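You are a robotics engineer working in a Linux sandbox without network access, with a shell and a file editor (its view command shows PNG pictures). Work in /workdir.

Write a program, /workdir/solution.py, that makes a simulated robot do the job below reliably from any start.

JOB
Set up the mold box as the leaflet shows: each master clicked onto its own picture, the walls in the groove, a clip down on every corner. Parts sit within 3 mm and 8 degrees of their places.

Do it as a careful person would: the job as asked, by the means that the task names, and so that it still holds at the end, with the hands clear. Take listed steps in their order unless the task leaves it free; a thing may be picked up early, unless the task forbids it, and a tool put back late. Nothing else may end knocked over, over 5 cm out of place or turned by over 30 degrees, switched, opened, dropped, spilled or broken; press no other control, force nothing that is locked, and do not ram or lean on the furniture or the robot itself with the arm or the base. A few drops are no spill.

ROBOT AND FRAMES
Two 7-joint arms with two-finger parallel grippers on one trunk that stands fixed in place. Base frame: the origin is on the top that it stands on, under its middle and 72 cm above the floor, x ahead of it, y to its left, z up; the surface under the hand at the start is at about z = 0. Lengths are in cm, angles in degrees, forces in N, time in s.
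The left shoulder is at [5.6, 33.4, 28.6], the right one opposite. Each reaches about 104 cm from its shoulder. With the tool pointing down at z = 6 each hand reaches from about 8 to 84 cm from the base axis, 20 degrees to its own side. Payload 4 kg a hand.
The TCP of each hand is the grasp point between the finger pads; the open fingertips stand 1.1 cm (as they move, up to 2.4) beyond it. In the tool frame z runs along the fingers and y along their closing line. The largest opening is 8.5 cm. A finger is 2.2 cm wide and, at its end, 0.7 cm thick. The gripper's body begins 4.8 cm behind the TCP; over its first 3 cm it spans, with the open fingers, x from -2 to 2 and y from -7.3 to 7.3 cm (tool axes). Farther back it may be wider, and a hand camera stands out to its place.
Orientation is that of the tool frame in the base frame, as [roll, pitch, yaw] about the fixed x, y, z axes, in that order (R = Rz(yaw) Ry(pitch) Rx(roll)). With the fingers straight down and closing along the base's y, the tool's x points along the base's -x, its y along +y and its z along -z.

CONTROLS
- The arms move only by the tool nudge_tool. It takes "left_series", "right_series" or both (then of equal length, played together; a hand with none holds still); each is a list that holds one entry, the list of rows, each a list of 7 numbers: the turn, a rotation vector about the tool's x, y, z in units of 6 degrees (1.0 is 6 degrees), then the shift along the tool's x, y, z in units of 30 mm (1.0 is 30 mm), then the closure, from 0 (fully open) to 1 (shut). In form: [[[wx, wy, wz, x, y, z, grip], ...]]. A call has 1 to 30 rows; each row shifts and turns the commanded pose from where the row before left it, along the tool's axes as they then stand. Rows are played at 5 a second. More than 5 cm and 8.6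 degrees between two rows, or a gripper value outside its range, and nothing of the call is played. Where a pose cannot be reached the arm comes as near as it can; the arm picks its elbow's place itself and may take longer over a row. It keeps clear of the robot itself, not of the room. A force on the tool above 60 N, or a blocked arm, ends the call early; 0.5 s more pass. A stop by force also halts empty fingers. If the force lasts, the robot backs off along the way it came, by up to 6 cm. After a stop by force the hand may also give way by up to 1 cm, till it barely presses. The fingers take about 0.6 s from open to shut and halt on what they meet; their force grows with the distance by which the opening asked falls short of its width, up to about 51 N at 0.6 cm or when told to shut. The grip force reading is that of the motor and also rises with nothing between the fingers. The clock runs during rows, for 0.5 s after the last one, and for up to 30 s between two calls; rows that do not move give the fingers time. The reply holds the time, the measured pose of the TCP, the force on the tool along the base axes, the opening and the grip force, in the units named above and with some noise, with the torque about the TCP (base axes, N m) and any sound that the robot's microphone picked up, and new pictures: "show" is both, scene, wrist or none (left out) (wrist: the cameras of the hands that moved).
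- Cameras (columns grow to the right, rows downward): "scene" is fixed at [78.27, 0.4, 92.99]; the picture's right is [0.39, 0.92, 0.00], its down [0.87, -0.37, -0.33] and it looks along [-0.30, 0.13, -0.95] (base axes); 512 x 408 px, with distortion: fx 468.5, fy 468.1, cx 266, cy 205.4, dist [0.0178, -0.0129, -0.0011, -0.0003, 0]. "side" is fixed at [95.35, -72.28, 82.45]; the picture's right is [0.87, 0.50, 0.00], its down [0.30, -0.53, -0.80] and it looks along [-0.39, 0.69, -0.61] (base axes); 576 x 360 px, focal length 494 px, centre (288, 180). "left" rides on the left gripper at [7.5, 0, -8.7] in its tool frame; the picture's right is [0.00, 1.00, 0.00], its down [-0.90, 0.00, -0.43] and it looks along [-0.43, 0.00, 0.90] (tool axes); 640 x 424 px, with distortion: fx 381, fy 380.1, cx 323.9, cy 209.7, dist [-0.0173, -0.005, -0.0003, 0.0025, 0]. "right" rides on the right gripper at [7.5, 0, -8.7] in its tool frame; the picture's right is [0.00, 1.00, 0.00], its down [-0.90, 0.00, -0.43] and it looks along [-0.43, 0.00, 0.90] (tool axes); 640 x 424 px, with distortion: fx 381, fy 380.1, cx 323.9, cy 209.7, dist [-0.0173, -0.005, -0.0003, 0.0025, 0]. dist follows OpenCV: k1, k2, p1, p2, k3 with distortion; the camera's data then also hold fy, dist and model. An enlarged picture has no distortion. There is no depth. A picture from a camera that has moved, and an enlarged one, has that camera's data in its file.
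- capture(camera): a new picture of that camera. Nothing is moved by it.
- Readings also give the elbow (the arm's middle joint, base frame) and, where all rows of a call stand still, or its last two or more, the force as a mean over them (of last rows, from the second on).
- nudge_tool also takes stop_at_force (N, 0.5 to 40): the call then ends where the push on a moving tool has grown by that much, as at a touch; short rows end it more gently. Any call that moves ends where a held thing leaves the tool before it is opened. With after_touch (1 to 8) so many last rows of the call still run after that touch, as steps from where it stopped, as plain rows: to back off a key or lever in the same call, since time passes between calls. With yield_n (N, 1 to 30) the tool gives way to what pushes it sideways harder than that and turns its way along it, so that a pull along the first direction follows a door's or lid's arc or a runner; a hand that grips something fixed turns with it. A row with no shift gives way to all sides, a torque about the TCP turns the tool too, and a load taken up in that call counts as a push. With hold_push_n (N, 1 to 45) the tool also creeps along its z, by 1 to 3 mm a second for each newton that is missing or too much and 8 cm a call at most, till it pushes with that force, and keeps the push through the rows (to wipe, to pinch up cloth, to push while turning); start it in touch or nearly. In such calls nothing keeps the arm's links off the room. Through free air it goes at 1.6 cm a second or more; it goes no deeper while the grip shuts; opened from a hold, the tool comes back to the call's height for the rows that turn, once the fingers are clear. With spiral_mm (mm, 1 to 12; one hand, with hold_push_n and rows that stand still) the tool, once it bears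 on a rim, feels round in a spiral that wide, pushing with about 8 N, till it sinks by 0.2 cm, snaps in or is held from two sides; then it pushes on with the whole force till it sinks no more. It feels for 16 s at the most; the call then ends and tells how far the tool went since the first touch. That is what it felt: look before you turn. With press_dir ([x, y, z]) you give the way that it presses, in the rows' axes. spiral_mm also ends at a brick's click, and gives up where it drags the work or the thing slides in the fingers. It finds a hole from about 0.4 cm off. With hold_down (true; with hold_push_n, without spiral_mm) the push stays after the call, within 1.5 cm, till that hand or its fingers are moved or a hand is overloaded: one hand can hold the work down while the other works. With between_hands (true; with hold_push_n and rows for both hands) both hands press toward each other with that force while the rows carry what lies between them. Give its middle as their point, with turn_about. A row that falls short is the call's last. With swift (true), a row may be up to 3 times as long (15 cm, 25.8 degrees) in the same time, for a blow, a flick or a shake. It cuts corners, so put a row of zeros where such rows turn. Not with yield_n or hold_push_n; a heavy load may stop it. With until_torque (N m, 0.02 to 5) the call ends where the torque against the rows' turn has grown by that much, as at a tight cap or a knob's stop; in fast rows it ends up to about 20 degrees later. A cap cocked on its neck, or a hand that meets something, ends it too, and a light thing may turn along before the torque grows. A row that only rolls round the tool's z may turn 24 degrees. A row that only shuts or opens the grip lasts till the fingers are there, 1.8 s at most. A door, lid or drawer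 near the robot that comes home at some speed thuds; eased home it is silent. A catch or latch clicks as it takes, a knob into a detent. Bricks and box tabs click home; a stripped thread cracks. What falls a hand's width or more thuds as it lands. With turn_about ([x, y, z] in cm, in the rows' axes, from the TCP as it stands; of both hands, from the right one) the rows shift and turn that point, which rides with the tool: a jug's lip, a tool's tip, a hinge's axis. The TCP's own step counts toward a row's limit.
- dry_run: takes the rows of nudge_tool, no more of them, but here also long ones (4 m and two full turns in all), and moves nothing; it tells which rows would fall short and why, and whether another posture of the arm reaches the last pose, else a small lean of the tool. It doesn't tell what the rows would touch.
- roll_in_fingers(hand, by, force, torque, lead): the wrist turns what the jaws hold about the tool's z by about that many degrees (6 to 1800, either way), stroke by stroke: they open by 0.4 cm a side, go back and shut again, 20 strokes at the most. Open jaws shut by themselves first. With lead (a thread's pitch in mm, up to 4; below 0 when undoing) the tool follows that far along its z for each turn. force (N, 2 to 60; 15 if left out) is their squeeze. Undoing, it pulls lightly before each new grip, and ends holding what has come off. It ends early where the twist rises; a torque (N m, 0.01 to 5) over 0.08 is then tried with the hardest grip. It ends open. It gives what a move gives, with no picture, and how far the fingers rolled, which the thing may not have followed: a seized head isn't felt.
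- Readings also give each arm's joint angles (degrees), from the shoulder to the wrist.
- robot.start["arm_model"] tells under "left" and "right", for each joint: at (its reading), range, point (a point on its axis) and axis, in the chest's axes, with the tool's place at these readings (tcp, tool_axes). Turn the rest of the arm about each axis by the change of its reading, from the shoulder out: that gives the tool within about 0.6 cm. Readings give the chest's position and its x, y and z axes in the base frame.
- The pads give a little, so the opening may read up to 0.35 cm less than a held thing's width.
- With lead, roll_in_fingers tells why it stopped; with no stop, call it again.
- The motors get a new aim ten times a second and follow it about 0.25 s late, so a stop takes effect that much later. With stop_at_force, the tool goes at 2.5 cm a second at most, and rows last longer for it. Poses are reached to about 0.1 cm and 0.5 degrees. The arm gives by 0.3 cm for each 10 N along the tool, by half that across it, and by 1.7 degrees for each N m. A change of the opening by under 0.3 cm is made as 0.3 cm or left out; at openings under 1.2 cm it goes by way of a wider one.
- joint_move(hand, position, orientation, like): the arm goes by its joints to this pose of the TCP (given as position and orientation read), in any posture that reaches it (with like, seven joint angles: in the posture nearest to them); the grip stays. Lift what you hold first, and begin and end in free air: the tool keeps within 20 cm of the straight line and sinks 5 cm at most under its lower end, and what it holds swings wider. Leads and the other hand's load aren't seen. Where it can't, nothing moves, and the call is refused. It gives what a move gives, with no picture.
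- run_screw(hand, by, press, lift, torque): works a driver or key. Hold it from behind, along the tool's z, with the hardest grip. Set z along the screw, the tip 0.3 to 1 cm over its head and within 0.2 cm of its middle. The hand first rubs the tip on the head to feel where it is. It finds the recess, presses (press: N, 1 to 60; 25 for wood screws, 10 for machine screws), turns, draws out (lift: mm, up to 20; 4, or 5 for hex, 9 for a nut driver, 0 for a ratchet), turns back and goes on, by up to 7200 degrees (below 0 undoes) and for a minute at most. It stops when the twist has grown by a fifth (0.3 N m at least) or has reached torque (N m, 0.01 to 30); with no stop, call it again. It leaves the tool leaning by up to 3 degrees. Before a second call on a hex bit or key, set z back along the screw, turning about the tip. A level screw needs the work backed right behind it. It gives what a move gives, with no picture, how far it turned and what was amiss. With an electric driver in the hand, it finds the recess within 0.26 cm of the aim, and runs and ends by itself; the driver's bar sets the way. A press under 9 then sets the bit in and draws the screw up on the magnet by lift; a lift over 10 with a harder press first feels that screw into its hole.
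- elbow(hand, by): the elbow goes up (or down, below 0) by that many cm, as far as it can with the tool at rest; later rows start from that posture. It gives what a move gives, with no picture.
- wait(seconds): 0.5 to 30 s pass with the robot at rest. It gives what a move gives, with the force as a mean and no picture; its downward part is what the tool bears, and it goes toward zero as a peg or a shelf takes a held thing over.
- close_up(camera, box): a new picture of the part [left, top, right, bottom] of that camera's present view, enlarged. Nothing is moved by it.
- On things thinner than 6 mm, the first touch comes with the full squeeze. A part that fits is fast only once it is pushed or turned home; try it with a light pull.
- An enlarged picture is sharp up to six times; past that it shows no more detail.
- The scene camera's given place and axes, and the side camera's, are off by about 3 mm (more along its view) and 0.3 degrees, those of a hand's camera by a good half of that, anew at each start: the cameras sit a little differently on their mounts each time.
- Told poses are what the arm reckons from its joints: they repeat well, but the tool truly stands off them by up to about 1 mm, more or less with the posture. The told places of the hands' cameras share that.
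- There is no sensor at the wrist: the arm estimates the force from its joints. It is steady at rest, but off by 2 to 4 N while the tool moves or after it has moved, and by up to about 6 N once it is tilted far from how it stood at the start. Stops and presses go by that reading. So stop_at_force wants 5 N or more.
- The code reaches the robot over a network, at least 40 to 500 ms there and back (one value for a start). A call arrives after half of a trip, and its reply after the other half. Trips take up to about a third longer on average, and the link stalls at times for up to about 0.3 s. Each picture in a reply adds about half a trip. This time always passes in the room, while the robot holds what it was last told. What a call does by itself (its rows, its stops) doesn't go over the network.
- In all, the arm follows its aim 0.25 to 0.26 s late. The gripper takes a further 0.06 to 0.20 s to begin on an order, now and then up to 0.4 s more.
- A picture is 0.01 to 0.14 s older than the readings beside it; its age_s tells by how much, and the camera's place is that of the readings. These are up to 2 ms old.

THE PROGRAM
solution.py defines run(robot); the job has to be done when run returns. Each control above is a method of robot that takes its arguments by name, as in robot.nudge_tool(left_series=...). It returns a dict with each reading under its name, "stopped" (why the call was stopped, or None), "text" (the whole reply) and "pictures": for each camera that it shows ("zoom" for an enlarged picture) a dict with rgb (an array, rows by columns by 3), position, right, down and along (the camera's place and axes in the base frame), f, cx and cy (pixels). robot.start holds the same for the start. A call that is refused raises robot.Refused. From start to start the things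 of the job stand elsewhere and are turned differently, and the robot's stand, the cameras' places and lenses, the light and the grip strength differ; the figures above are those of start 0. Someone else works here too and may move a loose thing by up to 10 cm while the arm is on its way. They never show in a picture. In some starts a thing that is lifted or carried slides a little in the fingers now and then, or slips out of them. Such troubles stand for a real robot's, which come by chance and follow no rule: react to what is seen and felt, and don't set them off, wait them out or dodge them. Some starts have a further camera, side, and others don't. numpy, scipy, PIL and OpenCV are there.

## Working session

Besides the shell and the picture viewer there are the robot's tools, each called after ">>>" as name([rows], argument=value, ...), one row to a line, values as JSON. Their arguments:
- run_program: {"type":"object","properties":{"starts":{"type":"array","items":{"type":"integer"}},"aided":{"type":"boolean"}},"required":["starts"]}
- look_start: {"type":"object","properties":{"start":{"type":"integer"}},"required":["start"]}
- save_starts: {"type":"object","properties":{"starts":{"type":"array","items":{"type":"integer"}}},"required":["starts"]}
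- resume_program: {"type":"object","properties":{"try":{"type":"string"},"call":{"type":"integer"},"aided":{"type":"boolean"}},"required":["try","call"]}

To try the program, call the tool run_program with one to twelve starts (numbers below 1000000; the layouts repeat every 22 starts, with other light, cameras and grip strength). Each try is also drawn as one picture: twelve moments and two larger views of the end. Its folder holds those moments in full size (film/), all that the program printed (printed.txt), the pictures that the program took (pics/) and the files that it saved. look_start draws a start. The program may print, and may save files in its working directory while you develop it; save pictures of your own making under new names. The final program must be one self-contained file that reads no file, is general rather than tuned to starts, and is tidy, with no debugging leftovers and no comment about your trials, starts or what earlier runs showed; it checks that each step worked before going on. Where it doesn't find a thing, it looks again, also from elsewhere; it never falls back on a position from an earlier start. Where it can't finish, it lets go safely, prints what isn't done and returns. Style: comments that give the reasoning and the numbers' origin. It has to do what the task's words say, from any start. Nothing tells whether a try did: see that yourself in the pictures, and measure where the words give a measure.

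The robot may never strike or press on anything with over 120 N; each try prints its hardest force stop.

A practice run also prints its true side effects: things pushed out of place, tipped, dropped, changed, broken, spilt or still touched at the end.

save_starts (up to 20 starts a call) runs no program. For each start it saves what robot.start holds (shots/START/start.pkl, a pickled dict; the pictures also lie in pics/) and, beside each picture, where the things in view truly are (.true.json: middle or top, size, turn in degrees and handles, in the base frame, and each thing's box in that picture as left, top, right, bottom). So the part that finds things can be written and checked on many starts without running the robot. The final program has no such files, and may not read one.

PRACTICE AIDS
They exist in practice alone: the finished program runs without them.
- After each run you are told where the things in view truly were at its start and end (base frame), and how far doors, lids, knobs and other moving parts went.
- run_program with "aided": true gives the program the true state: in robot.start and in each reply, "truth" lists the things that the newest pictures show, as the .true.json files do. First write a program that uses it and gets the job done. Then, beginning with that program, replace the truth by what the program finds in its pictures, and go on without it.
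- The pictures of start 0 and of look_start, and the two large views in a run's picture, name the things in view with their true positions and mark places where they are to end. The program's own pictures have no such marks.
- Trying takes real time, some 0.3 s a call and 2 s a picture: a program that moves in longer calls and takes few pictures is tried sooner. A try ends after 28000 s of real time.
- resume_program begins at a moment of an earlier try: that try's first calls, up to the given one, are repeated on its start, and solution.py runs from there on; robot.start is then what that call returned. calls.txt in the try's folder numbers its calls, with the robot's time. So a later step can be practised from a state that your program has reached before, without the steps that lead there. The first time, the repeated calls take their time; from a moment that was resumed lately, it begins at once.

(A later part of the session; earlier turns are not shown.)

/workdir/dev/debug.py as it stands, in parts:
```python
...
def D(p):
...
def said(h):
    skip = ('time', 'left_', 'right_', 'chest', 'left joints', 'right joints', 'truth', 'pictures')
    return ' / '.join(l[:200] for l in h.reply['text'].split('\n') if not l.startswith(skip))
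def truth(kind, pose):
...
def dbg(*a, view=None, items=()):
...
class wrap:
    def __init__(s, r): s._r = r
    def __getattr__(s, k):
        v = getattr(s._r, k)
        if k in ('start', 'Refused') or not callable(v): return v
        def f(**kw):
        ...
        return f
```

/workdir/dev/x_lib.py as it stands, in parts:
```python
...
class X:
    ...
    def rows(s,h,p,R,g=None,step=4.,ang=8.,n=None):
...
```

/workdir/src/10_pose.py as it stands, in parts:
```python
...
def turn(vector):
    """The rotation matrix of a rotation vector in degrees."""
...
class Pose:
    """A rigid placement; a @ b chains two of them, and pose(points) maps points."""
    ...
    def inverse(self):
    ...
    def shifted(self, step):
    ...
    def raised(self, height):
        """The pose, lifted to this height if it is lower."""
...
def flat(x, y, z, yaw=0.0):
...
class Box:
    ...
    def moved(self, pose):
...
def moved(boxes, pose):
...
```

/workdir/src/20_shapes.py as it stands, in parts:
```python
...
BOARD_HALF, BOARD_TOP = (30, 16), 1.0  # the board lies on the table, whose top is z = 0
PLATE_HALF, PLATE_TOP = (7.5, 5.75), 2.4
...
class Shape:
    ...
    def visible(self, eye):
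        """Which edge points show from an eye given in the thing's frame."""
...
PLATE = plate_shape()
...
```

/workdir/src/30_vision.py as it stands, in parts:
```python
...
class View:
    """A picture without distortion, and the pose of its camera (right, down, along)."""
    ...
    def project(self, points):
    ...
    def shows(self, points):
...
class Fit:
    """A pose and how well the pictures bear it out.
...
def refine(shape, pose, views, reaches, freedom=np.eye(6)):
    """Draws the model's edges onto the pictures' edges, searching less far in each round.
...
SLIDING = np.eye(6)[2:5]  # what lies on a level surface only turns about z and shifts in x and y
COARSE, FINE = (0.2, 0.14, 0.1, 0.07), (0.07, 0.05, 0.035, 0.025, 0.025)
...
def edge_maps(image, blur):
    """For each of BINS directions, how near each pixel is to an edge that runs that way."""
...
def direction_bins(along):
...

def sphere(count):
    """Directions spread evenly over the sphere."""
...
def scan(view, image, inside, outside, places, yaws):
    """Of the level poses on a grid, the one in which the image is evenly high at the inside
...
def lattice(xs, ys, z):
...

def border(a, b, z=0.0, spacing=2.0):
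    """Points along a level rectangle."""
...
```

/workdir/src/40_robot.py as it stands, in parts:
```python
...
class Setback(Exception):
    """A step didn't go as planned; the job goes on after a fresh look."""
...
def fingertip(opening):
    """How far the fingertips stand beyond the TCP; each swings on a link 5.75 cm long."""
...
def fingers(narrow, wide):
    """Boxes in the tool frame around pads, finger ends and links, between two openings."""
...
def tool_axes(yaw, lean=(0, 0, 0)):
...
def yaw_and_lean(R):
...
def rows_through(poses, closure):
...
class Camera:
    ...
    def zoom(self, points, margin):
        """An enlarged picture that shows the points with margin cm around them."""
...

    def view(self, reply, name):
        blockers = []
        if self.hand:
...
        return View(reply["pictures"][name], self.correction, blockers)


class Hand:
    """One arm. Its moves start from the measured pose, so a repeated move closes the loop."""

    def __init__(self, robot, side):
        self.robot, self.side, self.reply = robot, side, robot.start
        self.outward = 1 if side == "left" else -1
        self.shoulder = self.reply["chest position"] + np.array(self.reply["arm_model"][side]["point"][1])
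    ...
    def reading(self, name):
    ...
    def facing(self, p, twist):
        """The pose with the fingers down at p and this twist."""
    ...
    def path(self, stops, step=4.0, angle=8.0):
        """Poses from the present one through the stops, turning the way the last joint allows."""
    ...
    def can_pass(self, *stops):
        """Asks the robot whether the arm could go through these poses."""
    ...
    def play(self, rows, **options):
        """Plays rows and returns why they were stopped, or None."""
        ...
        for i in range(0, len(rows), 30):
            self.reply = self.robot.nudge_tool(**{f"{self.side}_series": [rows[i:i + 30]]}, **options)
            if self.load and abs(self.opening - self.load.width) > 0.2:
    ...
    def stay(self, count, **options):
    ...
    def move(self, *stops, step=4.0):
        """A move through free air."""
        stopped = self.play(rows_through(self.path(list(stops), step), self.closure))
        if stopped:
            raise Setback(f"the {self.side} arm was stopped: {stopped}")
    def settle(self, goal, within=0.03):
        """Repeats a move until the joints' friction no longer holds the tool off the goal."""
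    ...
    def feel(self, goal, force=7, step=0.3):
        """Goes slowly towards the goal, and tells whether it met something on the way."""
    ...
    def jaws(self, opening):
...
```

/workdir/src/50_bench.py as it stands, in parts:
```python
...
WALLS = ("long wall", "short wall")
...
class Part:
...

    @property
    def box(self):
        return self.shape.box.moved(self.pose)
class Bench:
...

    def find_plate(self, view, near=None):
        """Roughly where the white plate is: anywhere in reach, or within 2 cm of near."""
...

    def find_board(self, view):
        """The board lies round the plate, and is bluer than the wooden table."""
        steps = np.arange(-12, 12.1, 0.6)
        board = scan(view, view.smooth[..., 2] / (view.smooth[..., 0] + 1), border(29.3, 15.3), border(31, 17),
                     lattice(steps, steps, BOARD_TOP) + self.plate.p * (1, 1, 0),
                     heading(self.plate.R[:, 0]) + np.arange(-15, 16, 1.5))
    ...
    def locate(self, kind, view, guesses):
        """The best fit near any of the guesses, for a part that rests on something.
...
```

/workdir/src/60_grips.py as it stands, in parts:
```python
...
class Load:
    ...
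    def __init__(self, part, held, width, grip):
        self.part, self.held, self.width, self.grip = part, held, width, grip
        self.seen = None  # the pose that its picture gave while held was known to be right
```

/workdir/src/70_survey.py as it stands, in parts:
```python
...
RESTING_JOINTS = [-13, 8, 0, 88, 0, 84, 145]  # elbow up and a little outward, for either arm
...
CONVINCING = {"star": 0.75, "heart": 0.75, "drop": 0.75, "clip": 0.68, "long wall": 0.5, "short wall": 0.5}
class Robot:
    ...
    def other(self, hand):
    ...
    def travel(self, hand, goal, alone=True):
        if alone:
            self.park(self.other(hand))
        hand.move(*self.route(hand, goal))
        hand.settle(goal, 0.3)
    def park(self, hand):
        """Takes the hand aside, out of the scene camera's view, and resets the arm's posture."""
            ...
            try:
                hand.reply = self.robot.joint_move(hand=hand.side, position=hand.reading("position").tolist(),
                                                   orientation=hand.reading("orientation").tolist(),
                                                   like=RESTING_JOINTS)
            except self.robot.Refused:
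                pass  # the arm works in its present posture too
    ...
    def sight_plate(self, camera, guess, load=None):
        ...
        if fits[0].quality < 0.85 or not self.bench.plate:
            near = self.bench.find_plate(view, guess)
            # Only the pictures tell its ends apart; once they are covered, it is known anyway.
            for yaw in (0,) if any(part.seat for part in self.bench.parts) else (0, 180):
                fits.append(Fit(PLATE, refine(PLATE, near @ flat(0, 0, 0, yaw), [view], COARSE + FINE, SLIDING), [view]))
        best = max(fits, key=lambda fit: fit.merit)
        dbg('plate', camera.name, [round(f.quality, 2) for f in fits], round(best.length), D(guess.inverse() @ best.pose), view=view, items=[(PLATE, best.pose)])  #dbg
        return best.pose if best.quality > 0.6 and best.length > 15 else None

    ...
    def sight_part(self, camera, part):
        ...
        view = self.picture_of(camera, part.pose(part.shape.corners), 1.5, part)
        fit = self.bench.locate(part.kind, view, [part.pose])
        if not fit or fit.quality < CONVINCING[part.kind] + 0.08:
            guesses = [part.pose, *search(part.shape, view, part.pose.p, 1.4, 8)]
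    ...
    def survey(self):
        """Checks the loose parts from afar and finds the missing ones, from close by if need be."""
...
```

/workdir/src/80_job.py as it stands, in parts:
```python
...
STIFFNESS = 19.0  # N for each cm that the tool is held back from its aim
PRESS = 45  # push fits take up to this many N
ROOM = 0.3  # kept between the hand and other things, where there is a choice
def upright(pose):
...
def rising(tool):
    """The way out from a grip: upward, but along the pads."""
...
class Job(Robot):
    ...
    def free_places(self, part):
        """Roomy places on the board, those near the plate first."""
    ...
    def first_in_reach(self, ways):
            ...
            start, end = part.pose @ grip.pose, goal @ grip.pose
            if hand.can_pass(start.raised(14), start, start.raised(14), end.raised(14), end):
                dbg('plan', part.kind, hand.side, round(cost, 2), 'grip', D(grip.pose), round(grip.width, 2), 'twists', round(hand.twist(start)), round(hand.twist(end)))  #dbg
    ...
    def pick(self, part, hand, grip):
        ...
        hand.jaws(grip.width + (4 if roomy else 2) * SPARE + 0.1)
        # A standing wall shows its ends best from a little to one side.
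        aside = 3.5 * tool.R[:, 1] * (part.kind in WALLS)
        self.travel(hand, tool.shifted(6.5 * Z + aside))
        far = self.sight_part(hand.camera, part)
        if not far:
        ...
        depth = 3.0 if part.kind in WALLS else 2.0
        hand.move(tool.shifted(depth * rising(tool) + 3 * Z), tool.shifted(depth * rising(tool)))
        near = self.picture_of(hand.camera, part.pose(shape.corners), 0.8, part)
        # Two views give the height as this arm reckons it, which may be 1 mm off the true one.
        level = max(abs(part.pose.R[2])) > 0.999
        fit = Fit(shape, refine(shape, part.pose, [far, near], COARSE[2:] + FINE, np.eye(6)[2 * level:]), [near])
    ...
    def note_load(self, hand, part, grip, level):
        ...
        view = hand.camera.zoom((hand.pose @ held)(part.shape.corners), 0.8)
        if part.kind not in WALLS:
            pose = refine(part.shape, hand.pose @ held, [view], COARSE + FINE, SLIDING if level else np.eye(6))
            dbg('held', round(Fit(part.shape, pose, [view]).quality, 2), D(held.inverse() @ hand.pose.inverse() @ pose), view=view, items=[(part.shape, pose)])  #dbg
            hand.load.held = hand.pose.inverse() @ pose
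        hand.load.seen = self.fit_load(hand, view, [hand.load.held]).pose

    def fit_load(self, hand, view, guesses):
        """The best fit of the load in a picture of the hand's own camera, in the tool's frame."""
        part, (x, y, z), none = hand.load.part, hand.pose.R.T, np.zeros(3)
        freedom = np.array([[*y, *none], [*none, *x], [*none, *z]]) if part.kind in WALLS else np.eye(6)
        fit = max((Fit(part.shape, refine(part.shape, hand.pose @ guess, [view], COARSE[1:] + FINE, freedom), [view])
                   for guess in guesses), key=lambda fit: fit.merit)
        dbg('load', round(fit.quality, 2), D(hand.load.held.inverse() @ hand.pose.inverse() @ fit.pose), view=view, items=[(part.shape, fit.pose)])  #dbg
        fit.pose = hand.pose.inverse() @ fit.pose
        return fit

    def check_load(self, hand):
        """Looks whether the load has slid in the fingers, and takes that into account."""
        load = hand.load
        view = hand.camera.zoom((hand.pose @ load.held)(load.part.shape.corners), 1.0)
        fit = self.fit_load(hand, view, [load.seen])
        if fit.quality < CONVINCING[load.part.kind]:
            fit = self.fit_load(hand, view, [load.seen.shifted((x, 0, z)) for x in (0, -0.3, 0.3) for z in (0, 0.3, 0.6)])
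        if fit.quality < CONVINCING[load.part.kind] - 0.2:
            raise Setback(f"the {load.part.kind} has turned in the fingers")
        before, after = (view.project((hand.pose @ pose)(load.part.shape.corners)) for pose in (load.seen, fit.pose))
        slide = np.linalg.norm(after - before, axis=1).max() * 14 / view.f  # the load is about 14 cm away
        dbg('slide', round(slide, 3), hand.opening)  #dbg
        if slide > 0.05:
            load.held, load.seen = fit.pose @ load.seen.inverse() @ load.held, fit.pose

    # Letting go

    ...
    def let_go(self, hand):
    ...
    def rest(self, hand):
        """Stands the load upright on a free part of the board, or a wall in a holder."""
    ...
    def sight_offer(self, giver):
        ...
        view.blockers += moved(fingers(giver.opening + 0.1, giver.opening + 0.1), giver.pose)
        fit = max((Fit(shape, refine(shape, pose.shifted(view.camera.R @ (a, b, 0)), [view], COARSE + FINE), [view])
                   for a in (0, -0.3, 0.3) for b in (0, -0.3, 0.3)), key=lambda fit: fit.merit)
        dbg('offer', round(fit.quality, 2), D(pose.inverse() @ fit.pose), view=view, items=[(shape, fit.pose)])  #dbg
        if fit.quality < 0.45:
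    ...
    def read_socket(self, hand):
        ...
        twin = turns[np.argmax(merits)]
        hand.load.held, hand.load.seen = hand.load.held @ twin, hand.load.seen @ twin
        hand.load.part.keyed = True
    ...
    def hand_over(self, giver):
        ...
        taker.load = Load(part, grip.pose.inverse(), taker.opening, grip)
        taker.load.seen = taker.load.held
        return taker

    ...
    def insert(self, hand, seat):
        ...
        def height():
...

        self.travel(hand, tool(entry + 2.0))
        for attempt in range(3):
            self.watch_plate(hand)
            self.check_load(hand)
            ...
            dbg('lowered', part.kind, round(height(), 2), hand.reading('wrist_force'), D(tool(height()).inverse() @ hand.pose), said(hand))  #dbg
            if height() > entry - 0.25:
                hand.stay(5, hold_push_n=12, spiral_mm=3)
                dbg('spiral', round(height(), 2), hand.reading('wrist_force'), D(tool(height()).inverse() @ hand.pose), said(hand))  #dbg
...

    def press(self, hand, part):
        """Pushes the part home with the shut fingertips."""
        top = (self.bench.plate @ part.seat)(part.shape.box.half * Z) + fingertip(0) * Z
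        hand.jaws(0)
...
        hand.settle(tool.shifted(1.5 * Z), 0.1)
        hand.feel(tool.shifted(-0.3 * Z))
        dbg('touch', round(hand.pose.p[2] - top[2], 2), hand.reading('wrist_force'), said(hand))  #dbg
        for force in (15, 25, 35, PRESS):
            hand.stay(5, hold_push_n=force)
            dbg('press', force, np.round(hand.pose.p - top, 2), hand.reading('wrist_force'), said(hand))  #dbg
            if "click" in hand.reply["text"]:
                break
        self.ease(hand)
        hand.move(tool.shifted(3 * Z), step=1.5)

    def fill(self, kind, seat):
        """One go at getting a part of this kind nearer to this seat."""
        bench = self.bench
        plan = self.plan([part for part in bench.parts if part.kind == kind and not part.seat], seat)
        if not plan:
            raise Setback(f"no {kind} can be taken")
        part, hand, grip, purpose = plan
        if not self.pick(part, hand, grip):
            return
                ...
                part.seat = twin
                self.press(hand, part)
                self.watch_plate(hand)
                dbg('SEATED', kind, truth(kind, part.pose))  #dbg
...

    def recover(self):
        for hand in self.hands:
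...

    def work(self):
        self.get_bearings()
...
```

View /workdir/view/a.png

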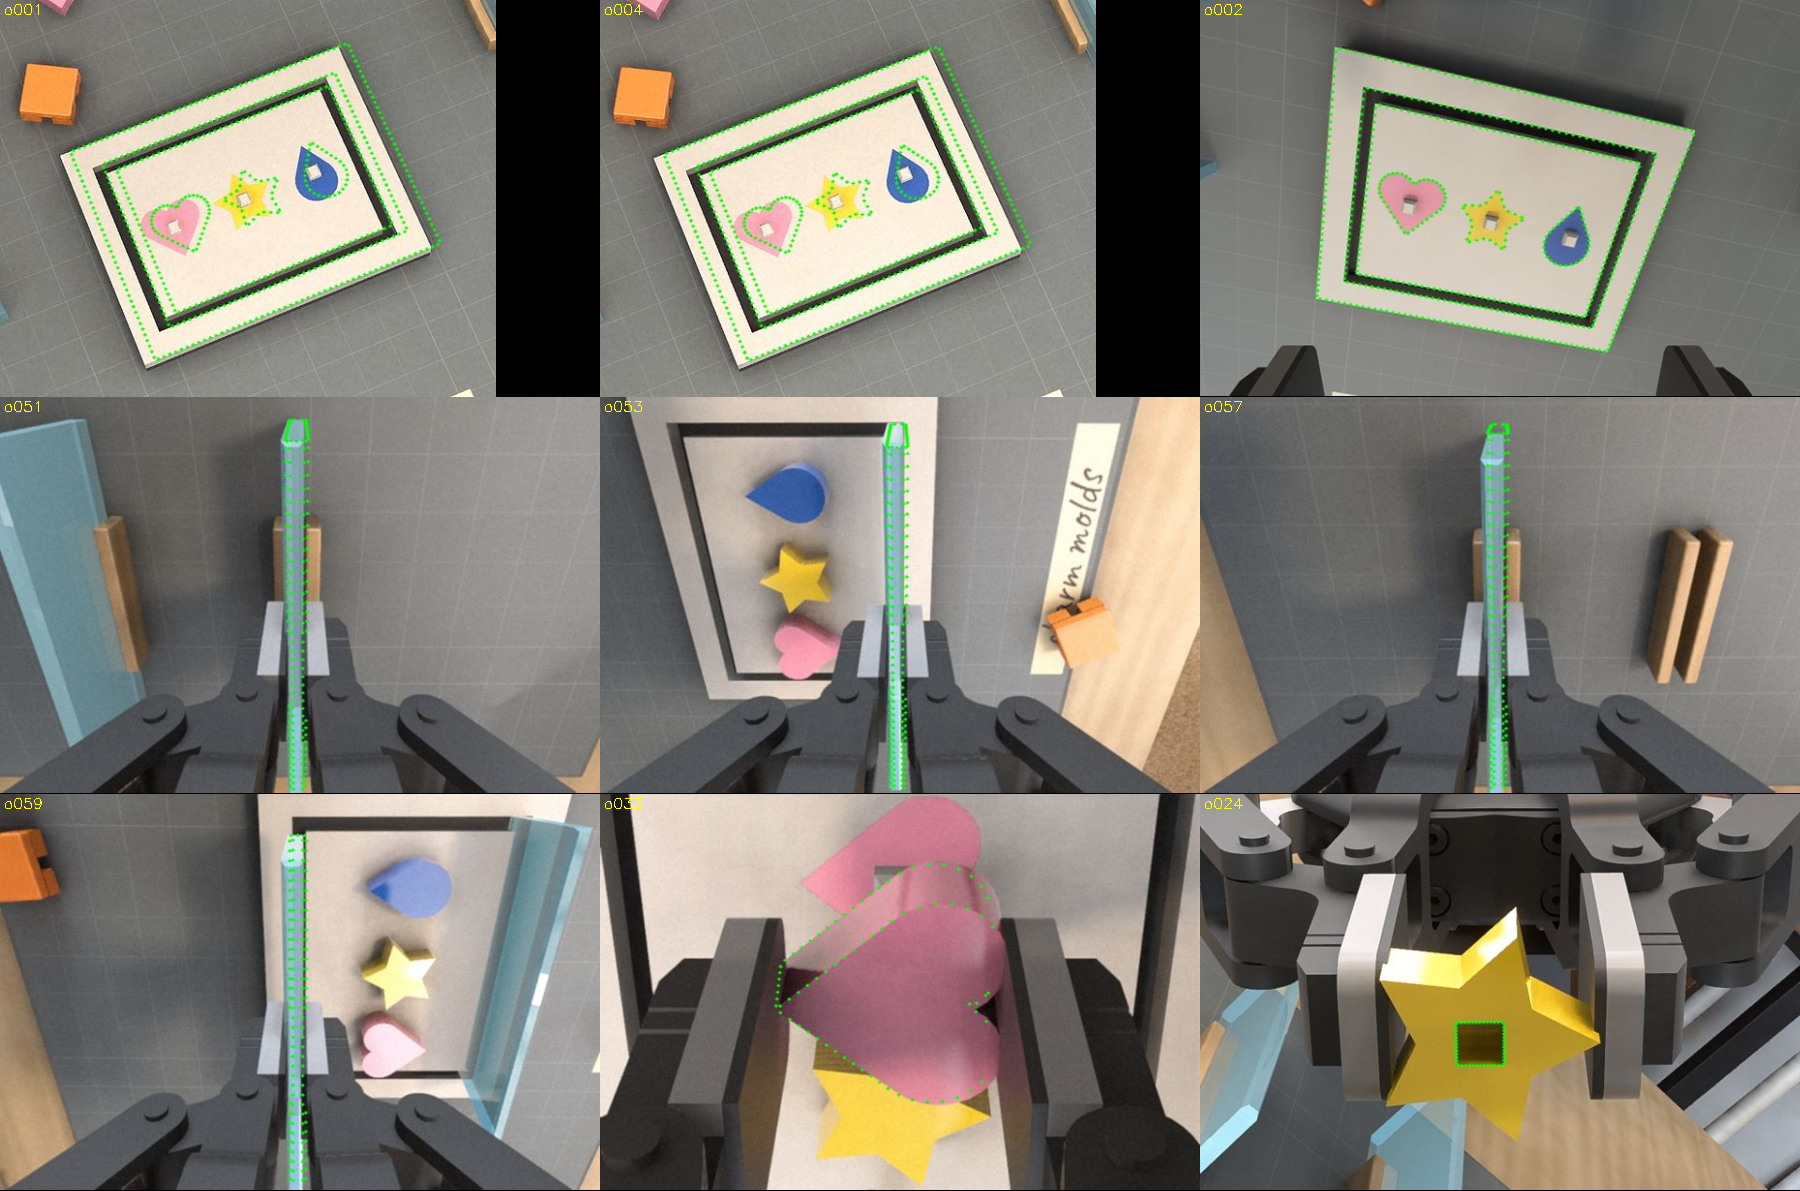

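```bash
cd /workdir && python - <<'E'
def sub(f,old,new,cnt=1):
    s=open(f).read(); assert old in s,(f,old); open(f,'w').write(s.replace(old,new) if cnt==0 else s.replace(old,new,cnt))
def cut(f,a,b,new):
    s=open(f).read(); i=s.index(a); j=s.index(b,i); open(f,'w').write(s[:i]+new+s[j:])
V='src/30_vision.py'; R='src/40_robot.py'; B='src/50_bench.py'; G='src/60_grips.py'; S='src/70_survey.py'; J='src/80_job.py'
sub(V,'''def sphere(count):''','''def slid(shape, poses, view, shifts):
    """Of all the poses under all the shifts, the one whose edges lie best on the picture's.

    Unlike refine, this isn't caught by a neighbouring edge that runs the same way.
    """
    maps = edge_maps(view.smooth, max(0.05 * view.f / np.linalg.norm(poses[0].p - view.camera.p), 1.2))
    found = []
    for pose in poses:
        index = np.flatnonzero(shape.visible(pose.inverse()(view.camera.p)))
        index = index[view.shows(pose(shape.points[index]))]
        points = pose(shape.points[index])
        along = view.project(points + 0.01 * shape.tangents[index] @ pose.R.T) - view.project(points)
        pixels = np.clip(np.round(view.project(points + shifts[:, None])).astype(int), 0, view.size - 1)
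        scores = maps[direction_bins(along), pixels[..., 1], pixels[..., 0]] @ (
            shape.lengths[index] * np.linalg.norm(along, axis=1))
        found.append((scores.max(), pose.shifted(shifts[scores.argmax()])))
    return max(found, key=lambda pair: pair[0])[1]


def sphere(count):''')
sub(V,'''def border(a''','''def square(half, step):
    return lattice(*[np.arange(-half, half + step / 2, step)] * 2, 0)


def border(a''')
cut(B,'    def find_plate(','    def find_board','''    def find_plate(self, view):
        """Roughly where the white plate is, anywhere in reach."""
        return scan(view, view.smooth.min(2), np.vstack([border(6.9, 5.15), border(4.8, 3.0)]), border(9.2, 7.4),
                    lattice(np.arange(20, 75, 0.7), np.arange(-40, 40, 0.7), PLATE_TOP), range(0, 180, 6))

''')
sub(B,'''        steps = np.arange(-12, 12.1, 0.6)
''','')
sub(B,'lattice(steps, steps, BOARD_TOP) + self.plate.p * (1, 1, 0)','square(12, 0.6) + (*self.plate.p[:2], BOARD_TOP)')
cut(S,"            near = self.bench.find_plate(view, guess)","        best = max(fits",'''            # Only the pictures tell its ends apart; once they are covered, it is known anyway.
            for end in (0,) if any(part.seat for part in self.bench.parts) else (0, 180):
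                near = slid(PLATE, [guess @ flat(0, 0, 0, end + yaw) for yaw in np.arange(-7.5, 8, 1.5)], view, square(1.8, 0.12))
                fits.append(Fit(PLATE, refine(PLATE, near, [view], COARSE + FINE, SLIDING), [view]))
''')
sub(S,"best.quality > 0.6 and","best.quality > 0.65 and")
# the pose comes from pictures too
cut(R,"    @property\n    def pose(self):","    @property\n    def opening",'''    def note(self, reply):
        self.reply = reply
        self.pose = Pose(self.reading("position"),
                         Rotation.from_euler("xyz", self.reading("orientation"), degrees=True).as_matrix())
        self.snapped |= "snap" in reply["text"] or "click" in reply["text"]

''')
sub(R,'''        self.robot, self.side, self.reply = robot, side, robot.start
''','''        self.robot, self.side = robot, side
        self.snapped = False
        self.note(robot.start)
''')
sub(R,'''self.reply = self.robot.nudge_tool(**{f"{self.side}_series": [rows[i:i + 30]]}, **options)''','''self.note(self.robot.nudge_tool(**{f"{self.side}_series": [rows[i:i + 30]]}, **options))''')
cut(R,"    def view(self, reply, name):","class Hand:",'''    def view(self, reply, name):
        view = View(reply["pictures"][name], self.correction)
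        if self.hand:
            dbg('crept', D(self.hand.pose.inverse() @ view.told @ self.mount.inverse())) if np.linalg.norm((view.told @ self.mount.inverse()).p - self.hand.pose.p) > 0.04 else 0  #dbg
            self.hand.pose = view.told @ self.mount.inverse()  # the arm may have crept on since its last reading
            view.blockers = moved(fingers(self.hand.opening, self.hand.opening), self.hand.pose)
        return view


''')
sub(R,'''        stopped = self.play(rows_through(self.path(list(stops), step), self.closure))
''','''        poses = self.path(list(stops), step)
        stopped = self.play(rows_through(poses + poses[-1:] * 2, self.closure))  # two rows to come to rest
''')
cut(S,"                hand.reply = self.robot.joint_move","            except self.robot",'''                hand.note(self.robot.joint_move(hand=hand.side, position=hand.reading("position").tolist(),
                                                orientation=hand.reading("orientation").tolist(), like=RESTING_JOINTS))
''')
sub(S,'''        fit = self.bench.locate(part.kind, view, [part.pose])
''','''        fit = self.bench.locate(part.kind, view, [slid(part.shape, [part.pose], view, square(0.8, 0.05))])
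''')
sub(S,"if not fit or fit.quality < CONVINCING[part.kind] + 0.08:","if not fit or fit.quality < CONVINCING[part.kind] + 0.05:")
sub(V,'''            if hand_dummy''','') if False else 0

sub(J,'''            if hand.can_pass(start.raised(14)''','''            self.park(self.other(hand))
            if hand.can_pass(start.raised(14)''')
cut(J,"        # A standing wall shows","        far = self.sight_part",'''        # A standing wall shows its ends only from the side.
        aside = (tool.R @ (1.5, 6, -1.5)) * (part.kind in WALLS and upright(part.pose))
        self.travel(hand, tool.shifted(6.5 * Z + aside))
''')
sub(J,"hand.move(tool.shifted(depth * rising(tool) + 3 * Z), tool.shifted(depth * rising(tool)))","hand.move(tool.shifted(depth * rising(tool)).raised(hand.pose.p[2]), tool.shifted(depth * rising(tool)))")
sub(J,"level = max(abs(part.pose.R[2])) > 0.999","level = abs(part.pose.R[2, 2]) > 0.999")
cut(J,"        if part.kind not in WALLS:\n            pose = refine(part.shape, hand.pose @ held","    # Letting go",'''        if part.kind not in WALLS:
            pose = refine(part.shape, hand.pose @ held, [view], COARSE + FINE, SLIDING if level else np.eye(6))
            dbg('held', round(Fit(part.shape, pose, [view]).quality, 2), D(held.inverse() @ hand.pose.inverse() @ pose), view=view, items=[(part.shape, pose)])  #dbg
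            hand.load.held = hand.pose.inverse() @ pose

    def check_load(self, hand):
        """Looks whether the load has slid in the fingers, and takes that into account.

        The camera sees a wall edge-on, which shows only how it sits across the pads.
        """
        load, shape = hand.load, hand.load.part.shape
        view = hand.camera.zoom((hand.pose @ load.held)(shape.corners), 1.0)
        pose, (x, y, z), none = hand.pose @ load.held, hand.pose.R.T, np.zeros(3)
        if load.part.kind in WALLS:
            fit = Fit(shape, refine(shape, pose, [view], COARSE[1:] + FINE, np.array([[*z, *none], [*none, *y]])), [view])
        else:
            freedom = np.array([[*z, *none], [*none, *x], [*none, *y]])
            fit = Fit(shape, refine(shape, pose, [view], COARSE[2:] + FINE, freedom), [view])
            dbg('load0', round(fit.quality, 2), D(load.held @ pose.inverse() @ fit.pose @ load.held.inverse()))  #dbg
            guesses = [fit.pose]
            if fit.quality < 0.8:
                guesses += [slid(shape, [Pose(pose.p + a * z, turn(b * y) @ pose.R)], view, square(0.8, 0.05) @ hand.pose.R.T)
                            for a in (0, 0.4) for b in (-20, -10, 0, 10, 20)]
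            free = max((Fit(shape, refine(shape, guess, [view], COARSE[2:] + FINE), [view]) for guess in guesses),
                       key=lambda fit: fit.merit)
            fit = free if free.quality > fit.quality + 0.06 else fit
        dbg('load', round(fit.quality, 2), D(Pose((hand.pose.inverse() @ fit.pose).p - load.held.p, (hand.pose.inverse() @ fit.pose).R @ load.held.R.T)), hand.opening, truth(load.part.kind, pose), D(fit.pose), view=view, items=[(shape, fit.pose)])  #dbg
        if fit.quality < CONVINCING[load.part.kind] - 0.2:
            raise Setback(f"the {load.part.kind} has turned in the fingers")
        load.held = hand.pose.inverse() @ fit.pose

''')
sub(G,'''        self.seen = None  # the pose that its picture gave while held was known to be right
''','')
sub(J,"hand.load.held, hand.load.seen = hand.load.held @ twin, hand.load.seen @ twin","hand.load.held = hand.load.held @ twin")
sub(J,"        taker.load.seen = taker.load.held\n","")
cut(J,"        fit = max((Fit(shape, refine(shape, pose.shifted(view.camera.R","        dbg('offer'",'''        near = slid(shape, [pose], view, square(0.8, 0.05) @ view.camera.R.T)
        fit = Fit(shape, refine(shape, near, [view], COARSE + FINE), [view])
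''')
cut(J,"    def press(self","    def fill(",'''    def press(self, hand, part):
        """Pushes the part home with the shut fingertips, harder and harder until it snaps in.

        Under a push the arm gives upward and outward, about its shoulder. Each step aims as
        much inward, and gives way to any push from the side, so the loose plate isn't dragged.
        """
        top = (self.bench.plate @ part.seat)(part.shape.box.half * Z) + fingertip(0) * Z
        hand.jaws(0)
        tool = Pose(top, tool_axes(yaw_and_lean(hand.pose.R)[0]))
        hand.settle(tool.shifted(1.5 * Z), 0.15)
        hand.feel(tool.shifted(-0.2 * Z))
        hand.stay(3)
        idle, arm = hand.reading("wrist_force") * (1, 1, 0), top - hand.shoulder
        inward = (arm * (1, 1, 0)) * arm[2] / (arm[:2] @ arm[:2]) - Z
        dbg('touch', np.round(hand.pose.p - top, 2), hand.reading('wrist_force'))  #dbg
        steps = []
        while not hand.snapped and hand.reading("wrist_force")[2] < PRESS and len(steps) < 12:
            steps.append(min(9, PRESS + 3 - hand.reading("wrist_force")[2]) / STIFFNESS * inward
                         + (hand.reading("wrist_force") * (1, 1, 0) - idle) / (2 * STIFFNESS))
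            hand.move(hand.pose.shifted(steps[-1]))
            dbg('press', np.round(hand.pose.p - top, 2), hand.reading('wrist_force'), hand.snapped)  #dbg
        hand.move(hand.pose.shifted(-sum(steps)), hand.pose.shifted(3 * Z - sum(steps)), step=1.0)

''')
sub(J,"PRESS = 45  # push fits take up to this many N","PRESS = 50  # push fits take up to 45 N, and the force is read only to a few N")
sub(J,'''        self.travel(hand, tool(entry + 2.0))
''','''        self.travel(hand, tool(entry + 2.0))
        hand.snapped = False
''')
sub(J,"if height() > entry - 0.25:\n                hand.stay","if height() > entry - 0.25 and part.kind not in WALLS:\n                hand.stay")
sub(J,'''                self.press(hand, part)
''','''                if kind not in WALLS:
                    self.press(hand, part)
''')
cut(J,"    def recover(self):","    def work(",'''    def set_down(self, hand):
        """Puts down whatever the hand holds, however it holds it."""
        part = hand.load.part
        hand.load.width = hand.opening
        try:
            return self.rest(hand)
        except Setback:
            if not hand.load or hand.opening < 0.25:
                return
        hand.load.width = hand.opening
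        tool = hand.pose if hand.pose.R[2, 2] < -0.75 else hand.facing(hand.pose.p, 160)
        tool = Pose(self.free_places(part)[0], tool.R)
        self.travel(hand, tool.shifted(9 * Z))
        hand.feel(tool, 5)
        self.let_go(hand)

    def recover(self):
        for hand in self.hands:
            if not hand.parked:
                load, hand.load = hand.load, None
                hand.move(hand.pose.shifted(3 * rising(hand.pose)), step=1.0)
                if load and hand.opening > 0.25:
                    hand.load = load
                    self.set_down(hand)
                hand.load = None
        self.survey()

''')
E
cat > dev/ed.py <<'E'
def sub(f,old,new,cnt=1):
    s=open(f).read(); assert old in s,(f,old); open(f,'w').write(s.replace(old,new) if cnt==0 else s.replace(old,new,cnt))
def cut(f,a,b,new):
    s=open(f).read(); i=s.index(a); j=s.index(b,i); open(f,'w').write(s[:i]+new+s[j:])
P='src/10_pose.py';M='src/20_shapes.py';V='src/30_vision.py'; R='src/40_robot.py'; B='src/50_bench.py'; G='src/60_grips.py'; S='src/70_survey.py'; J='src/80_job.py'
E
sed -i 's/^    def __getattr__(s, k):/    def __getattr__(s, k):/; s/extra = \[l\[:160\] for l in r\[.text.\].split(.\\n.) if l.startswith((.sound., .heard., .stopped.))/extra = [l[:90] for l in r["text"].split("\\n") if l.startswith(("sound", "heard", "stopped")) and "as was asked" not in l/' dev/debug.py
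sed -i "s/l\[:200\]/l[:70]/; s/if not l.startswith(skip))/if not l.startswith(skip) and 'as was asked' not in l)/" dev/debug.py
dev/build.sh dev/debug.py; python -c "import solution"; grep -n "extra =" dev/debug.py
```

```text
37:            extra = [l[:90] for l in r["text"].split("\n") if l.startswith(("sound", "heard", "stopped")) and "as was asked" not in l or 'out of reach' in l] if k != 'dry_run' else []
```

>>> run_program(starts=[3,8], aided=true)

```text
start 3: the program ran to its end; ended at 1103 s after 754 calls; force stops 0; side effects: none; picture: runs/016_start3/film.png
truly, at the start (base frame, cm): long wall middle [50.5, -19.0, 3.4], turned 90.0 degrees; long wall middle [43.5, -19.0, 3.4], turned 90.0 degrees; short wall middle [44.0, 15.5, 3.4], turned 180.0 degrees; short wall middle [44.0, 22.5, 3.4], turned 180.0 degrees; corner clip middle [34.7, 4.4, 1.8], turned 94.0 degrees; corner clip middle [64.5, -3.2, 1.8], turned -63.0 degrees; corner clip middle [66.7, 21.9, 0.8], turned 173.0 degrees; corner clip middle [34.5, 9.4, 1.8], turned -77.0 degrees; heart master middle [54.7, -22.9, 1.6], turned -162.0 degrees; star master middle [57.4, -16.3, 1.6], turned 22.0 degrees; drop master middle [64.2, 2.6, 1.6], turned -104.0 degrees; mold base plate middle [50.0, 0.0, 2.0], turned 90.0 degrees; mold kit board middle [49.0, 0.0, 1.2], turned 90.0 degrees; mold box leaflet middle [18.0, 2.3, 13.3], turned 87.0 degrees
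truly, at the end (base frame, cm): long wall middle [53.1, -0.5, 4.0], turned 91.0 degrees; long wall middle [50.4, -19.1, 3.4], turned 90.0 degrees; short wall middle [48.8, -6.6, 4.0], turned -179.0 degrees; short wall middle [48.5, 5.4, 4.0], turned -179.0 degrees; corner clip middle [38.3, 4.8, 1.8], turned 173.0 degrees; corner clip middle [53.2, -6.5, 6.2], turned -89.0 degrees; corner clip middle [53.0, 5.4, 6.2], turned 91.0 degrees; corner clip middle [38.2, -6.8, 1.8], turned -93.0 degrees; heart master middle [49.0, -4.3, 3.0], turned 92.0 degrees; star master middle [48.7, -0.6, 3.0], turned 91.0 degrees; drop master middle [48.7, 3.1, 3.0], turned 92.0 degrees
the long wall doesn't go in
the long wall doesn't go in
the long wall slipped in the fingers
the long wall doesn't go in
the long wall doesn't go in
the long wall doesn't go in

start 8: the program ran to its end; ended at 1926 s after 1276 calls; force stops 0; side effects: none; picture: runs/016_start8/film.png
truly, at the start (base frame, cm): long wall middle [50.5, -19.0, 3.4], turned 90.0 degrees; long wall middle [43.5, -19.0, 3.4], turned 90.0 degrees; short wall middle [44.0, 15.5, 3.4], turned -180.0 degrees; short wall middle [44.0, 22.5, 3.4], turned -180.0 degrees; corner clip middle [57.6, 26.7, 1.8], turned 86.0 degrees; corner clip middle [35.5, 13.2, 1.8], turned -167.0 degrees; corner clip middle [37.9, 0.2, 1.8], turned 59.0 degrees; corner clip middle [55.7, 12.5, 1.8], turned -3.0 degrees; heart master middle [35.7, -21.4, 1.6], turned 159.0 degrees; star master middle [66.9, 17.4, 0.6], turned -95.0 degrees; drop master middle [64.8, -4.8, 1.6], turned 15.0 degrees; mold box leaflet middle [20.1, 6.3, 13.3], turned 93.0 degrees; mold base plate middle [50.0, 0.0, 2.0], turned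 90.0 degrees; mold kit board middle [49.0, 0.0, 1.2], turned 90.0 degrees
truly, at the end (base frame, cm): long wall middle [50.5, -19.1, 3.4], turned -90.0 degrees; long wall middle [43.5, -19.0, 3.4], turned 90.0 degrees; short wall middle [49.9, -9.1, 1.3], turned -177.0 degrees; short wall middle [49.1, 7.0, 4.0], turned -177.0 degrees; corner clip middle [45.3, 6.9, 3.7], turned -159.0 degrees; corner clip middle [53.2, -4.3, 3.2], turned -91.0 degrees; corner clip middle [44.5, -5.3, 3.2], turned 3.0 degrees; corner clip middle [52.8, 7.2, 6.2], turned -87.0 degrees; heart master middle [49.4, -4.4, 3.0], turned 51.0 degrees; star master middle [48.7, 1.0, 3.0], turned 92.0 degrees; drop master middle [48.6, 4.7, 3.0], turned 92.0 degrees
the long wall doesn't go in
the long wall doesn't go in
the long wall doesn't go in
the long wall doesn't go in
the long wall doesn't go in
the long wall doesn't go in
the long wall doesn't go in
the long wall doesn't go in
the long wall doesn't go in
the long wall doesn't go in
the long wall doesn't go in
the long wall doesn't go in
the clip doesn't go in
the clip has moved
the clip doesn't go in
```

```bash
cd /workdir; L=runs/016_start3/log.txt; grep -v "sight scene\|spot\|plate scene" $L | cut -c1-210 | awk '/plan star/{p=1} p' | head -120
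```

```text
#41 52s plan star right 0.3 grip <0.14 0.05 2.13|105.8 145.6 0.0> 2.86 twists 141 235 
#44 106s crept <-0.20 -0.09 -0.04|0.1 0.0 0.1> 
#44 106s sight right star ((0.95), <57.35 -16.40 1.55|-0.0 0.0 -50.3>, <0.01 -0.05 0.00|-0.0 0.0 -0.0>) TRUE [57.4, -16.3, 1.6] y22.0 t0 [o019]
#46 108s crept <-0.17 -0.08 -0.01|0.1 0.0 -0.0> 
#46 108s near 0.91 <57.32 -16.44 1.39|-0.0 0.0 -50.5> <0.02 -0.05 -0.16|0.0 0.0 -0.2> [o020]
#50 115s gripped 2.84 2.86 39.2 [-1.   0.8  0.8] 
#51 115s crept <-0.19 -0.11 0.01|0.2 -0.0 -0.0> 
#51 115s held 0.9 <-0.05 0.15 0.00|-0.0 -0.0 0.2> [o021]
#55 118s meet 4.0 [52. -2. 16.] 72 60 
#58 125s crept <-0.19 -0.11 0.01|0.1 -0.0 0.0> 
#58 125s load0 0.91 <-0.00 -0.00 0.00|0.0 0.0 0.0> 
#58 125s load 0.91 <-0.00 -0.00 0.00|0.0 0.0 0.0> 2.84 TRUE [52.0, -0.3, 16.2] y0.0 t90 <51.81 -0.05 16.10|75.8 58.4 -57.9> [o022]
#61 133s crept <0.11 -0.12 -0.06|0.2 -0.0 -0.0> 
#61 133s offer 0.9 <0.34 -0.10 0.25|0.2 0.2 0.2> [o023]
#61 133s socket [0.35 0.99 0.34 0.21 0.19] [o024]
#65 148s crept <-0.06 -0.10 -0.02|0.1 0.0 0.0> 
#65 148s plate right [(0.93)] 111 <0.00 0.02 0.00|0.0 0.0 0.0> [o025]
#66 148s load0 0.87 <0.01 -0.00 0.00|-0.0 -0.0 -0.0> 
#66 148s load 0.87 <0.01 -0.00 0.00|0.0 -0.0 -0.0> 2.84 TRUE [49.9, 0.0, 5.6] y90.0 t1 <49.95 -0.07 5.47|0.2 0.4 90.2> [o026]
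#72 157s lowered star -0.05 [-1.6 -0.8  0.8] <0.01 0.05 0.00|0.3 0.1 -0.1>  
#78 166s touch [0.06 0.01 0.08] [-1.8  0.1  4.9] 
#79 168s press [ 0.05 -0.    0.07] [-1.5  0.7 10.7] False 
#80 169s press [ 0.04 -0.    0.06] [-1.9 -0.2 18.8] False 
#81 170s press [ 0.03 -0.01  0.05] [-1.8 -0.7 25.4] False 
#82 172s press [ 0.02 -0.02  0.04] [-1.9  0.2 30.7] False 
#83 173s   > nudge_tool {} [heard: snap] 
#83 173s press [ 0.01 -0.03 -0.06] [-0.7  1.5 37.2] True 
#85 176s crept <-0.05 -0.11 0.01|0.0 0.0 0.0> 
#85 176s plate right [(0.93)] 104 <0.02 0.11 0.00|0.0 0.0 -0.0> [o027]
#85 176s SEATED star TRUE [49.8, 0.0, 3.0] y90.0 t0 
#86 176s plan heart right 1.46 grip <-0.00 -0.08 2.13|0.0 180.0 0.0> 2.85 twists 174 304 
#89 182s crept <-0.23 -0.03 -0.03|0.1 -0.1 0.0> 
#89 182s sight right heart ((0.95), <54.56 -22.99 1.55|-0.0 0.0 -162.0>, <0.04 0.03 0.00|-0.0 -0.0 -0.0>) TRUE [54.7, -22.9, 1.6] y-162.0 t0 [o028]
#91 184s crept <-0.26 -0.02 -0.03|0.2 -0.0 0.0> 
#91 184s near 0.93 <54.56 -22.99 1.55|-0.0 0.0 -162.0> <0.00 0.01 0.00|0.0 -0.0 0.0> [o029]
#95 190s gripped 2.81 2.85 38.7 [-1.5  0.2 -1.5] 
#96 190s crept <-0.25 -0.05 -0.01|0.2 -0.0 -0.0> 
#96 190s held 0.91 <-0.29 -0.01 0.00|-0.0 0.0 -0.1> [o030]
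#99 197s crept <-0.13 0.10 -0.03|0.0 -0.2 -0.0> 
#99 197s plate right [(0.96)] 87 <-0.01 -0.02 0.00|0.0 0.0 -0.0> [o031]
#100 197s load0 0.89 <0.00 -0.00 0.00|0.0 0.0 0.1> 
#100 197s load 0.89 <0.00 -0.00 0.00|0.0 0.0 0.1> 2.81 TRUE [49.8, -3.5, 5.4] y90.0 t0 <49.64 -3.55 5.42|-0.0 0.0 90.1> [o032]
#108 208s lowered heart 0.51 [-1.2  0.5 -0.2] <-0.02 -0.04 -0.00|-0.3 -0.4 -0.1>  
#109 226s spiral 0.12 [0.6 1.5 5.9] <0.56 0.21 0.00|-0.1 0.2 0.9> the right tool went since the first touch: [-0.23, -0.59, -0.39] 
#116 236s touch [0.05 0.03 0.07] [-1.4  0.   4.6] 
#117 238s press [0.07 0.01 0.06] [-2.   0.3 12.5] False 
#118 239s press [ 0.03 -0.01  0.04] [-1.   0.  20.2] False 
#119 240s   > nudge_tool {} [heard: snap] 
#119 240s press [-0.01 -0.02 -0.05] [ 0.4  1.6 24.9] True 
#121 242s crept <-0.11 0.13 0.00|0.0 -0.1 0.1> 
#121 242s plate right [(0.39), (0.93)] 72 <-0.44 0.47 0.00|0.0 0.0 -0.2> [o033]
#121 242s SEATED heart TRUE [49.5, -4.1, 3.0] y90.0 t0 
#124 251s plan drop left 1.29 grip <0.00 0.06 2.11|0.0 180.0 0.0> 3.07 twists 284 125 
#127 259s crept <0.10 0.06 0.01|0.1 0.1 -0.0> 
#127 259s sight left drop ((0.96), <64.09 2.56 1.55|0.0 -0.0 -104.9>, <0.03 0.18 0.00|0.0 -0.0 -0.6>) TRUE [64.2, 2.6, 1.6] y-104.0 t0 [o034]
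#129 261s crept <0.13 0.07 -0.01|0.1 0.1 -0.1> 
#129 261s near 0.96 <64.10 2.58 1.61|0.0 -0.0 -104.9> <-0.02 0.00 0.06|0.0 -0.0 -0.0> [o035]
#132 266s gripped 3.04 3.07 39.1 [1.6 1.7 0. ] 
#133 266s crept <0.13 0.05 0.02|0.2 0.1 -0.0> 
#133 266s held 0.94 <0.15 -0.01 0.00|0.0 0.0 -0.1> [o036]
#136 274s crept <0.09 -0.06 -0.02|0.0 -0.1 -0.0> 
#136 274s plate left [(0.98)] 66 <0.04 -0.15 0.00|0.0 0.0 -0.8> [o037]
#137 274s load0 0.94 <0.00 -0.00 0.00|0.0 -0.0 0.2> 
#137 274s load 0.94 <0.00 -0.00 0.00|0.0 -0.0 0.2> 3.04 TRUE [49.3, 3.2, 5.5] y90.0 t1 <49.43 3.21 5.47|-0.1 0.1 89.6> [o038]
#141 281s lowered drop 0.16 [1.9 0.5 1.6] <-0.02 0.01 0.00|0.0 -0.2 -0.3>  
#147 291s touch [ 0.1  -0.03 -0.02] [2.  0.1 4.3] 
#148 292s press [ 0.08 -0.03 -0.04] [ 1.9  0.3 11.6] False 
#149 293s press [ 0.06 -0.01 -0.05] [ 2.7 -0.2 17.4] False 
#150 295s press [ 0.04  0.   -0.07] [ 2.8  0.3 25.1] False 
#151 296s   > nudge_tool {} [heard: snap] 
#151 296s press [ 0.05  0.01 -0.16] [ 1.7 -0.4 30.9] True 
#153 298s crept <0.10 -0.08 0.02|0.0 -0.1 -0.0> 
#153 298s plate left [(0.98)] 73 <-0.02 0.02 0.00|0.0 0.0 0.0> [o039]
#153 298s SEATED drop TRUE [49.4, 3.3, 3.0] y90.0 t0 
#155 302s plan long wall right 0.37 grip <0.00 0.00 2.64|0.0 180.0 0.0> 0.5 twists 108 126 
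#158 308s crept <-0.14 -0.11 -0.01|0.1 -0.0 -0.0> 
#158 308s sight right long wall ((0.72), <50.40 -18.80 3.40|0.0 -0.0 -90.0>, <-0.15 -0.01 0.00|0.0 0.0 -0.1>) TRUE [50.5, -19.0, 3.4] y90.0 t0 [o040]
#160 310s crept <-0.14 -0.09 0.01|0.1 0.0 0.0> 
#160 310s near 0.54 <50.37 -18.83 3.29|0.0 -0.0 -90.0> <0.04 -0.03 -0.11|0.0 -0.0 -0.0> [o041]
#164 317s gripped 0.48 0.5 35.9 [ 1.1 -0.2 -0.6] 
#165 317s crept <-0.16 -0.10 -0.03|0.1 0.1 0.0> 
#168 322s crept <-0.12 -0.09 0.00|0.1 0.0 -0.0> 
#168 322s plate right [(0.97)] 75 <-0.02 0.13 0.00|0.0 0.0 0.8> [o042]
#169 322s load 0.84 <0.00 -0.02 0.00|-0.0 0.0 -0.1> 0.48 TRUE [53.7, -0.6, 6.9] y89.0 t0 <53.54 -0.61 6.80|-0.1 0.2 -90.7> [o043]
#178 335s lowered long wall 0.63 [-1.1 -0.3 -0.2] <-0.01 0.06 0.00|0.0 -0.1 0.1>  
#180 337s crept <-0.11 -0.08 0.03|0.1 -0.0 -0.0> 
#180 337s plate right [(0.97)] 74 <0.02 -0.00 0.00|0.0 0.0 0.0> [o044]
#181 337s load 0.82 <-0.00 0.01 0.00|0.0 0.0 -0.0> 0.48 TRUE [53.6, -0.5, 6.9] y90.0 t0 <53.46 -0.51 6.76|-0.2 -0.0 -90.2> [o045]
#188 348s lowered long wall -0.14 [-1.6  1.   1.3] <-0.07 -0.02 -0.00|-0.0 0.1 0.2>  
#191 351s crept <-0.12 -0.11 0.02|0.1 0.1 -0.0> 
#191 351s plate right [(0.96)] 76 <-0.15 0.09 0.00|0.0 0.0 -0.2> [o046]
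#191 351s SEATED long wall TRUE [53.6, -0.6, 4.0] y90.0 t0 
#192 351s plan long wall right 0.04 grip <0.00 0.00 2.64|180.0 0.0 0.0> 0.5 twists 111 131 
#195 355s crept <-0.11 -0.10 -0.01|0.1 0.0 -0.0> 
#195 355s sight right long wall ((0.73), <43.37 -18.77 3.40|0.0 0.0 90.1>, <0.18 0.07 -0.00|0.0 0.0 -0.1>) TRUE [43.5, -19.0, 3.4] y90.0 t0 [o047]
#197 357s crept <-0.09 -0.12 -0.01|0.1 0.0 -0.0> 
#197 357s near 0.61 <43.36 -18.78 3.37|0.0 0.0 90.1> <-0.00 0.01 -0.03|0.0 -0.0 -0.0> [o048]
#203 367s gripped 0.48 0.5 36.2 [ 0.8  0.1 -1. ] 
#204 367s crept <-0.13 -0.12 -0.00|0.1 0.0 -0.0> 
#207 372s crept <-0.09 -0.13 0.04|0.1 0.0 -0.0> 
#207 372s plate right [(0.97)] 52 <0.02 0.05 0.00|0.0 0.0 -0.0> [o049]
#208 372s load 0.71 <0.00 -0.02 0.00|-0.0 0.0 -0.0> 0.48 TRUE [44.8, -0.7, 6.9] y90.0 t0 <44.69 -0.68 6.85|0.1 0.1 89.6> [o050]
#217 385s lowered long wall 0.69 [-1.8  0.3 -0.1] <-0.00 0.08 0.00|-0.0 -0.5 -0.0>  
#219 386s crept <-0.11 -0.10 0.02|0.1 -0.0 0.1> 
#219 386s plate right [(0.96)] 51 <-0.01 -0.00 0.00|0.0 0.0 0.1> [o051]
#220 386s load 0.77 <0.00 0.01 -0.00|-0.0 -0.0 -0.1> 0.48 TRUE [44.9, -0.7, 6.8] y90.0 t0 <44.75 -0.65 6.76|0.4 -0.1 89.7> [o052]
#229 400s lowered long wall 0.74 [-1.4 -0.5  0.3] <0.06 -0.01 -0.00|0.0 0.1 -0.0>  
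#231 401s crept <-0.10 -0.09 0.01|0.1 -0.0 -0.0> 
#231 401s plate right [(0.96)] 50 <-0.00 0.00 0.00|0.0 0.0 -0.1> [o053]
#232 401s load 0.74 <-0.00 -0.00 0.00|-0.0 0.0 -0.0> 0.48 TRUE [45.0, -0.7, 6.9] y90.0 t0 <44.83 -0.66 6.84|0.1 0.0 89.8> [o054]
#240 413s lowered long wall 0.74 [-2.6  1.   0.2] <0.04 0.06 0.00|-0.1 -0.2 -0.1>  
#241 414s SETBACK the long wall doesnt go in [(0.0, ), (0.48, )] 
#244 419s crept <-0.11 -0.11 0.00|0.1 0.1 -0.0> 
#244 419s load 0.75 <0.00 -0.00 -0.00|0.0 -0.0 0.1> 0.48 TRUE [50.4, -19.1, 6.1] y90.0 t1 <50.28 -19.04 6.46|0.1 -0.2 89.8> [o055]
#259 431s plan long wall right 0.3 grip <0.00 0.00 2.64|180.0 0.0 0.0> 0.5 twists 108 130 
#262 439s crept <-0.15 -0.11 0.01|0.1 0.0 -0.0> 
#262 439s sight right long wall ((0.72), <50.36 -18.90 3.40|0.0 0.0 89.8>, <0.17 0.00 -0.00|0.0 0.0 0.0>) TRUE [50.5, -19.1, 3.4] y90.0 t0 [o064]
#264 442s crept <-0.12 -0.11 -0.02|0.1 0.0 0.0> 
#264 442s near 0.66 <50.34 -18.91 3.33|0.0 0.0 89.9> <-0.01 0.02 -0.07|-0.0 0.0 0.0> [o065]
#270 451s gripped 0.48 0.5 36.3 [ 1.1  1.8 -1.9] 
```

```bash
cd /workdir && dev/m 2 900 016_start3:40,47,41,43
```

```text
(no output)
```

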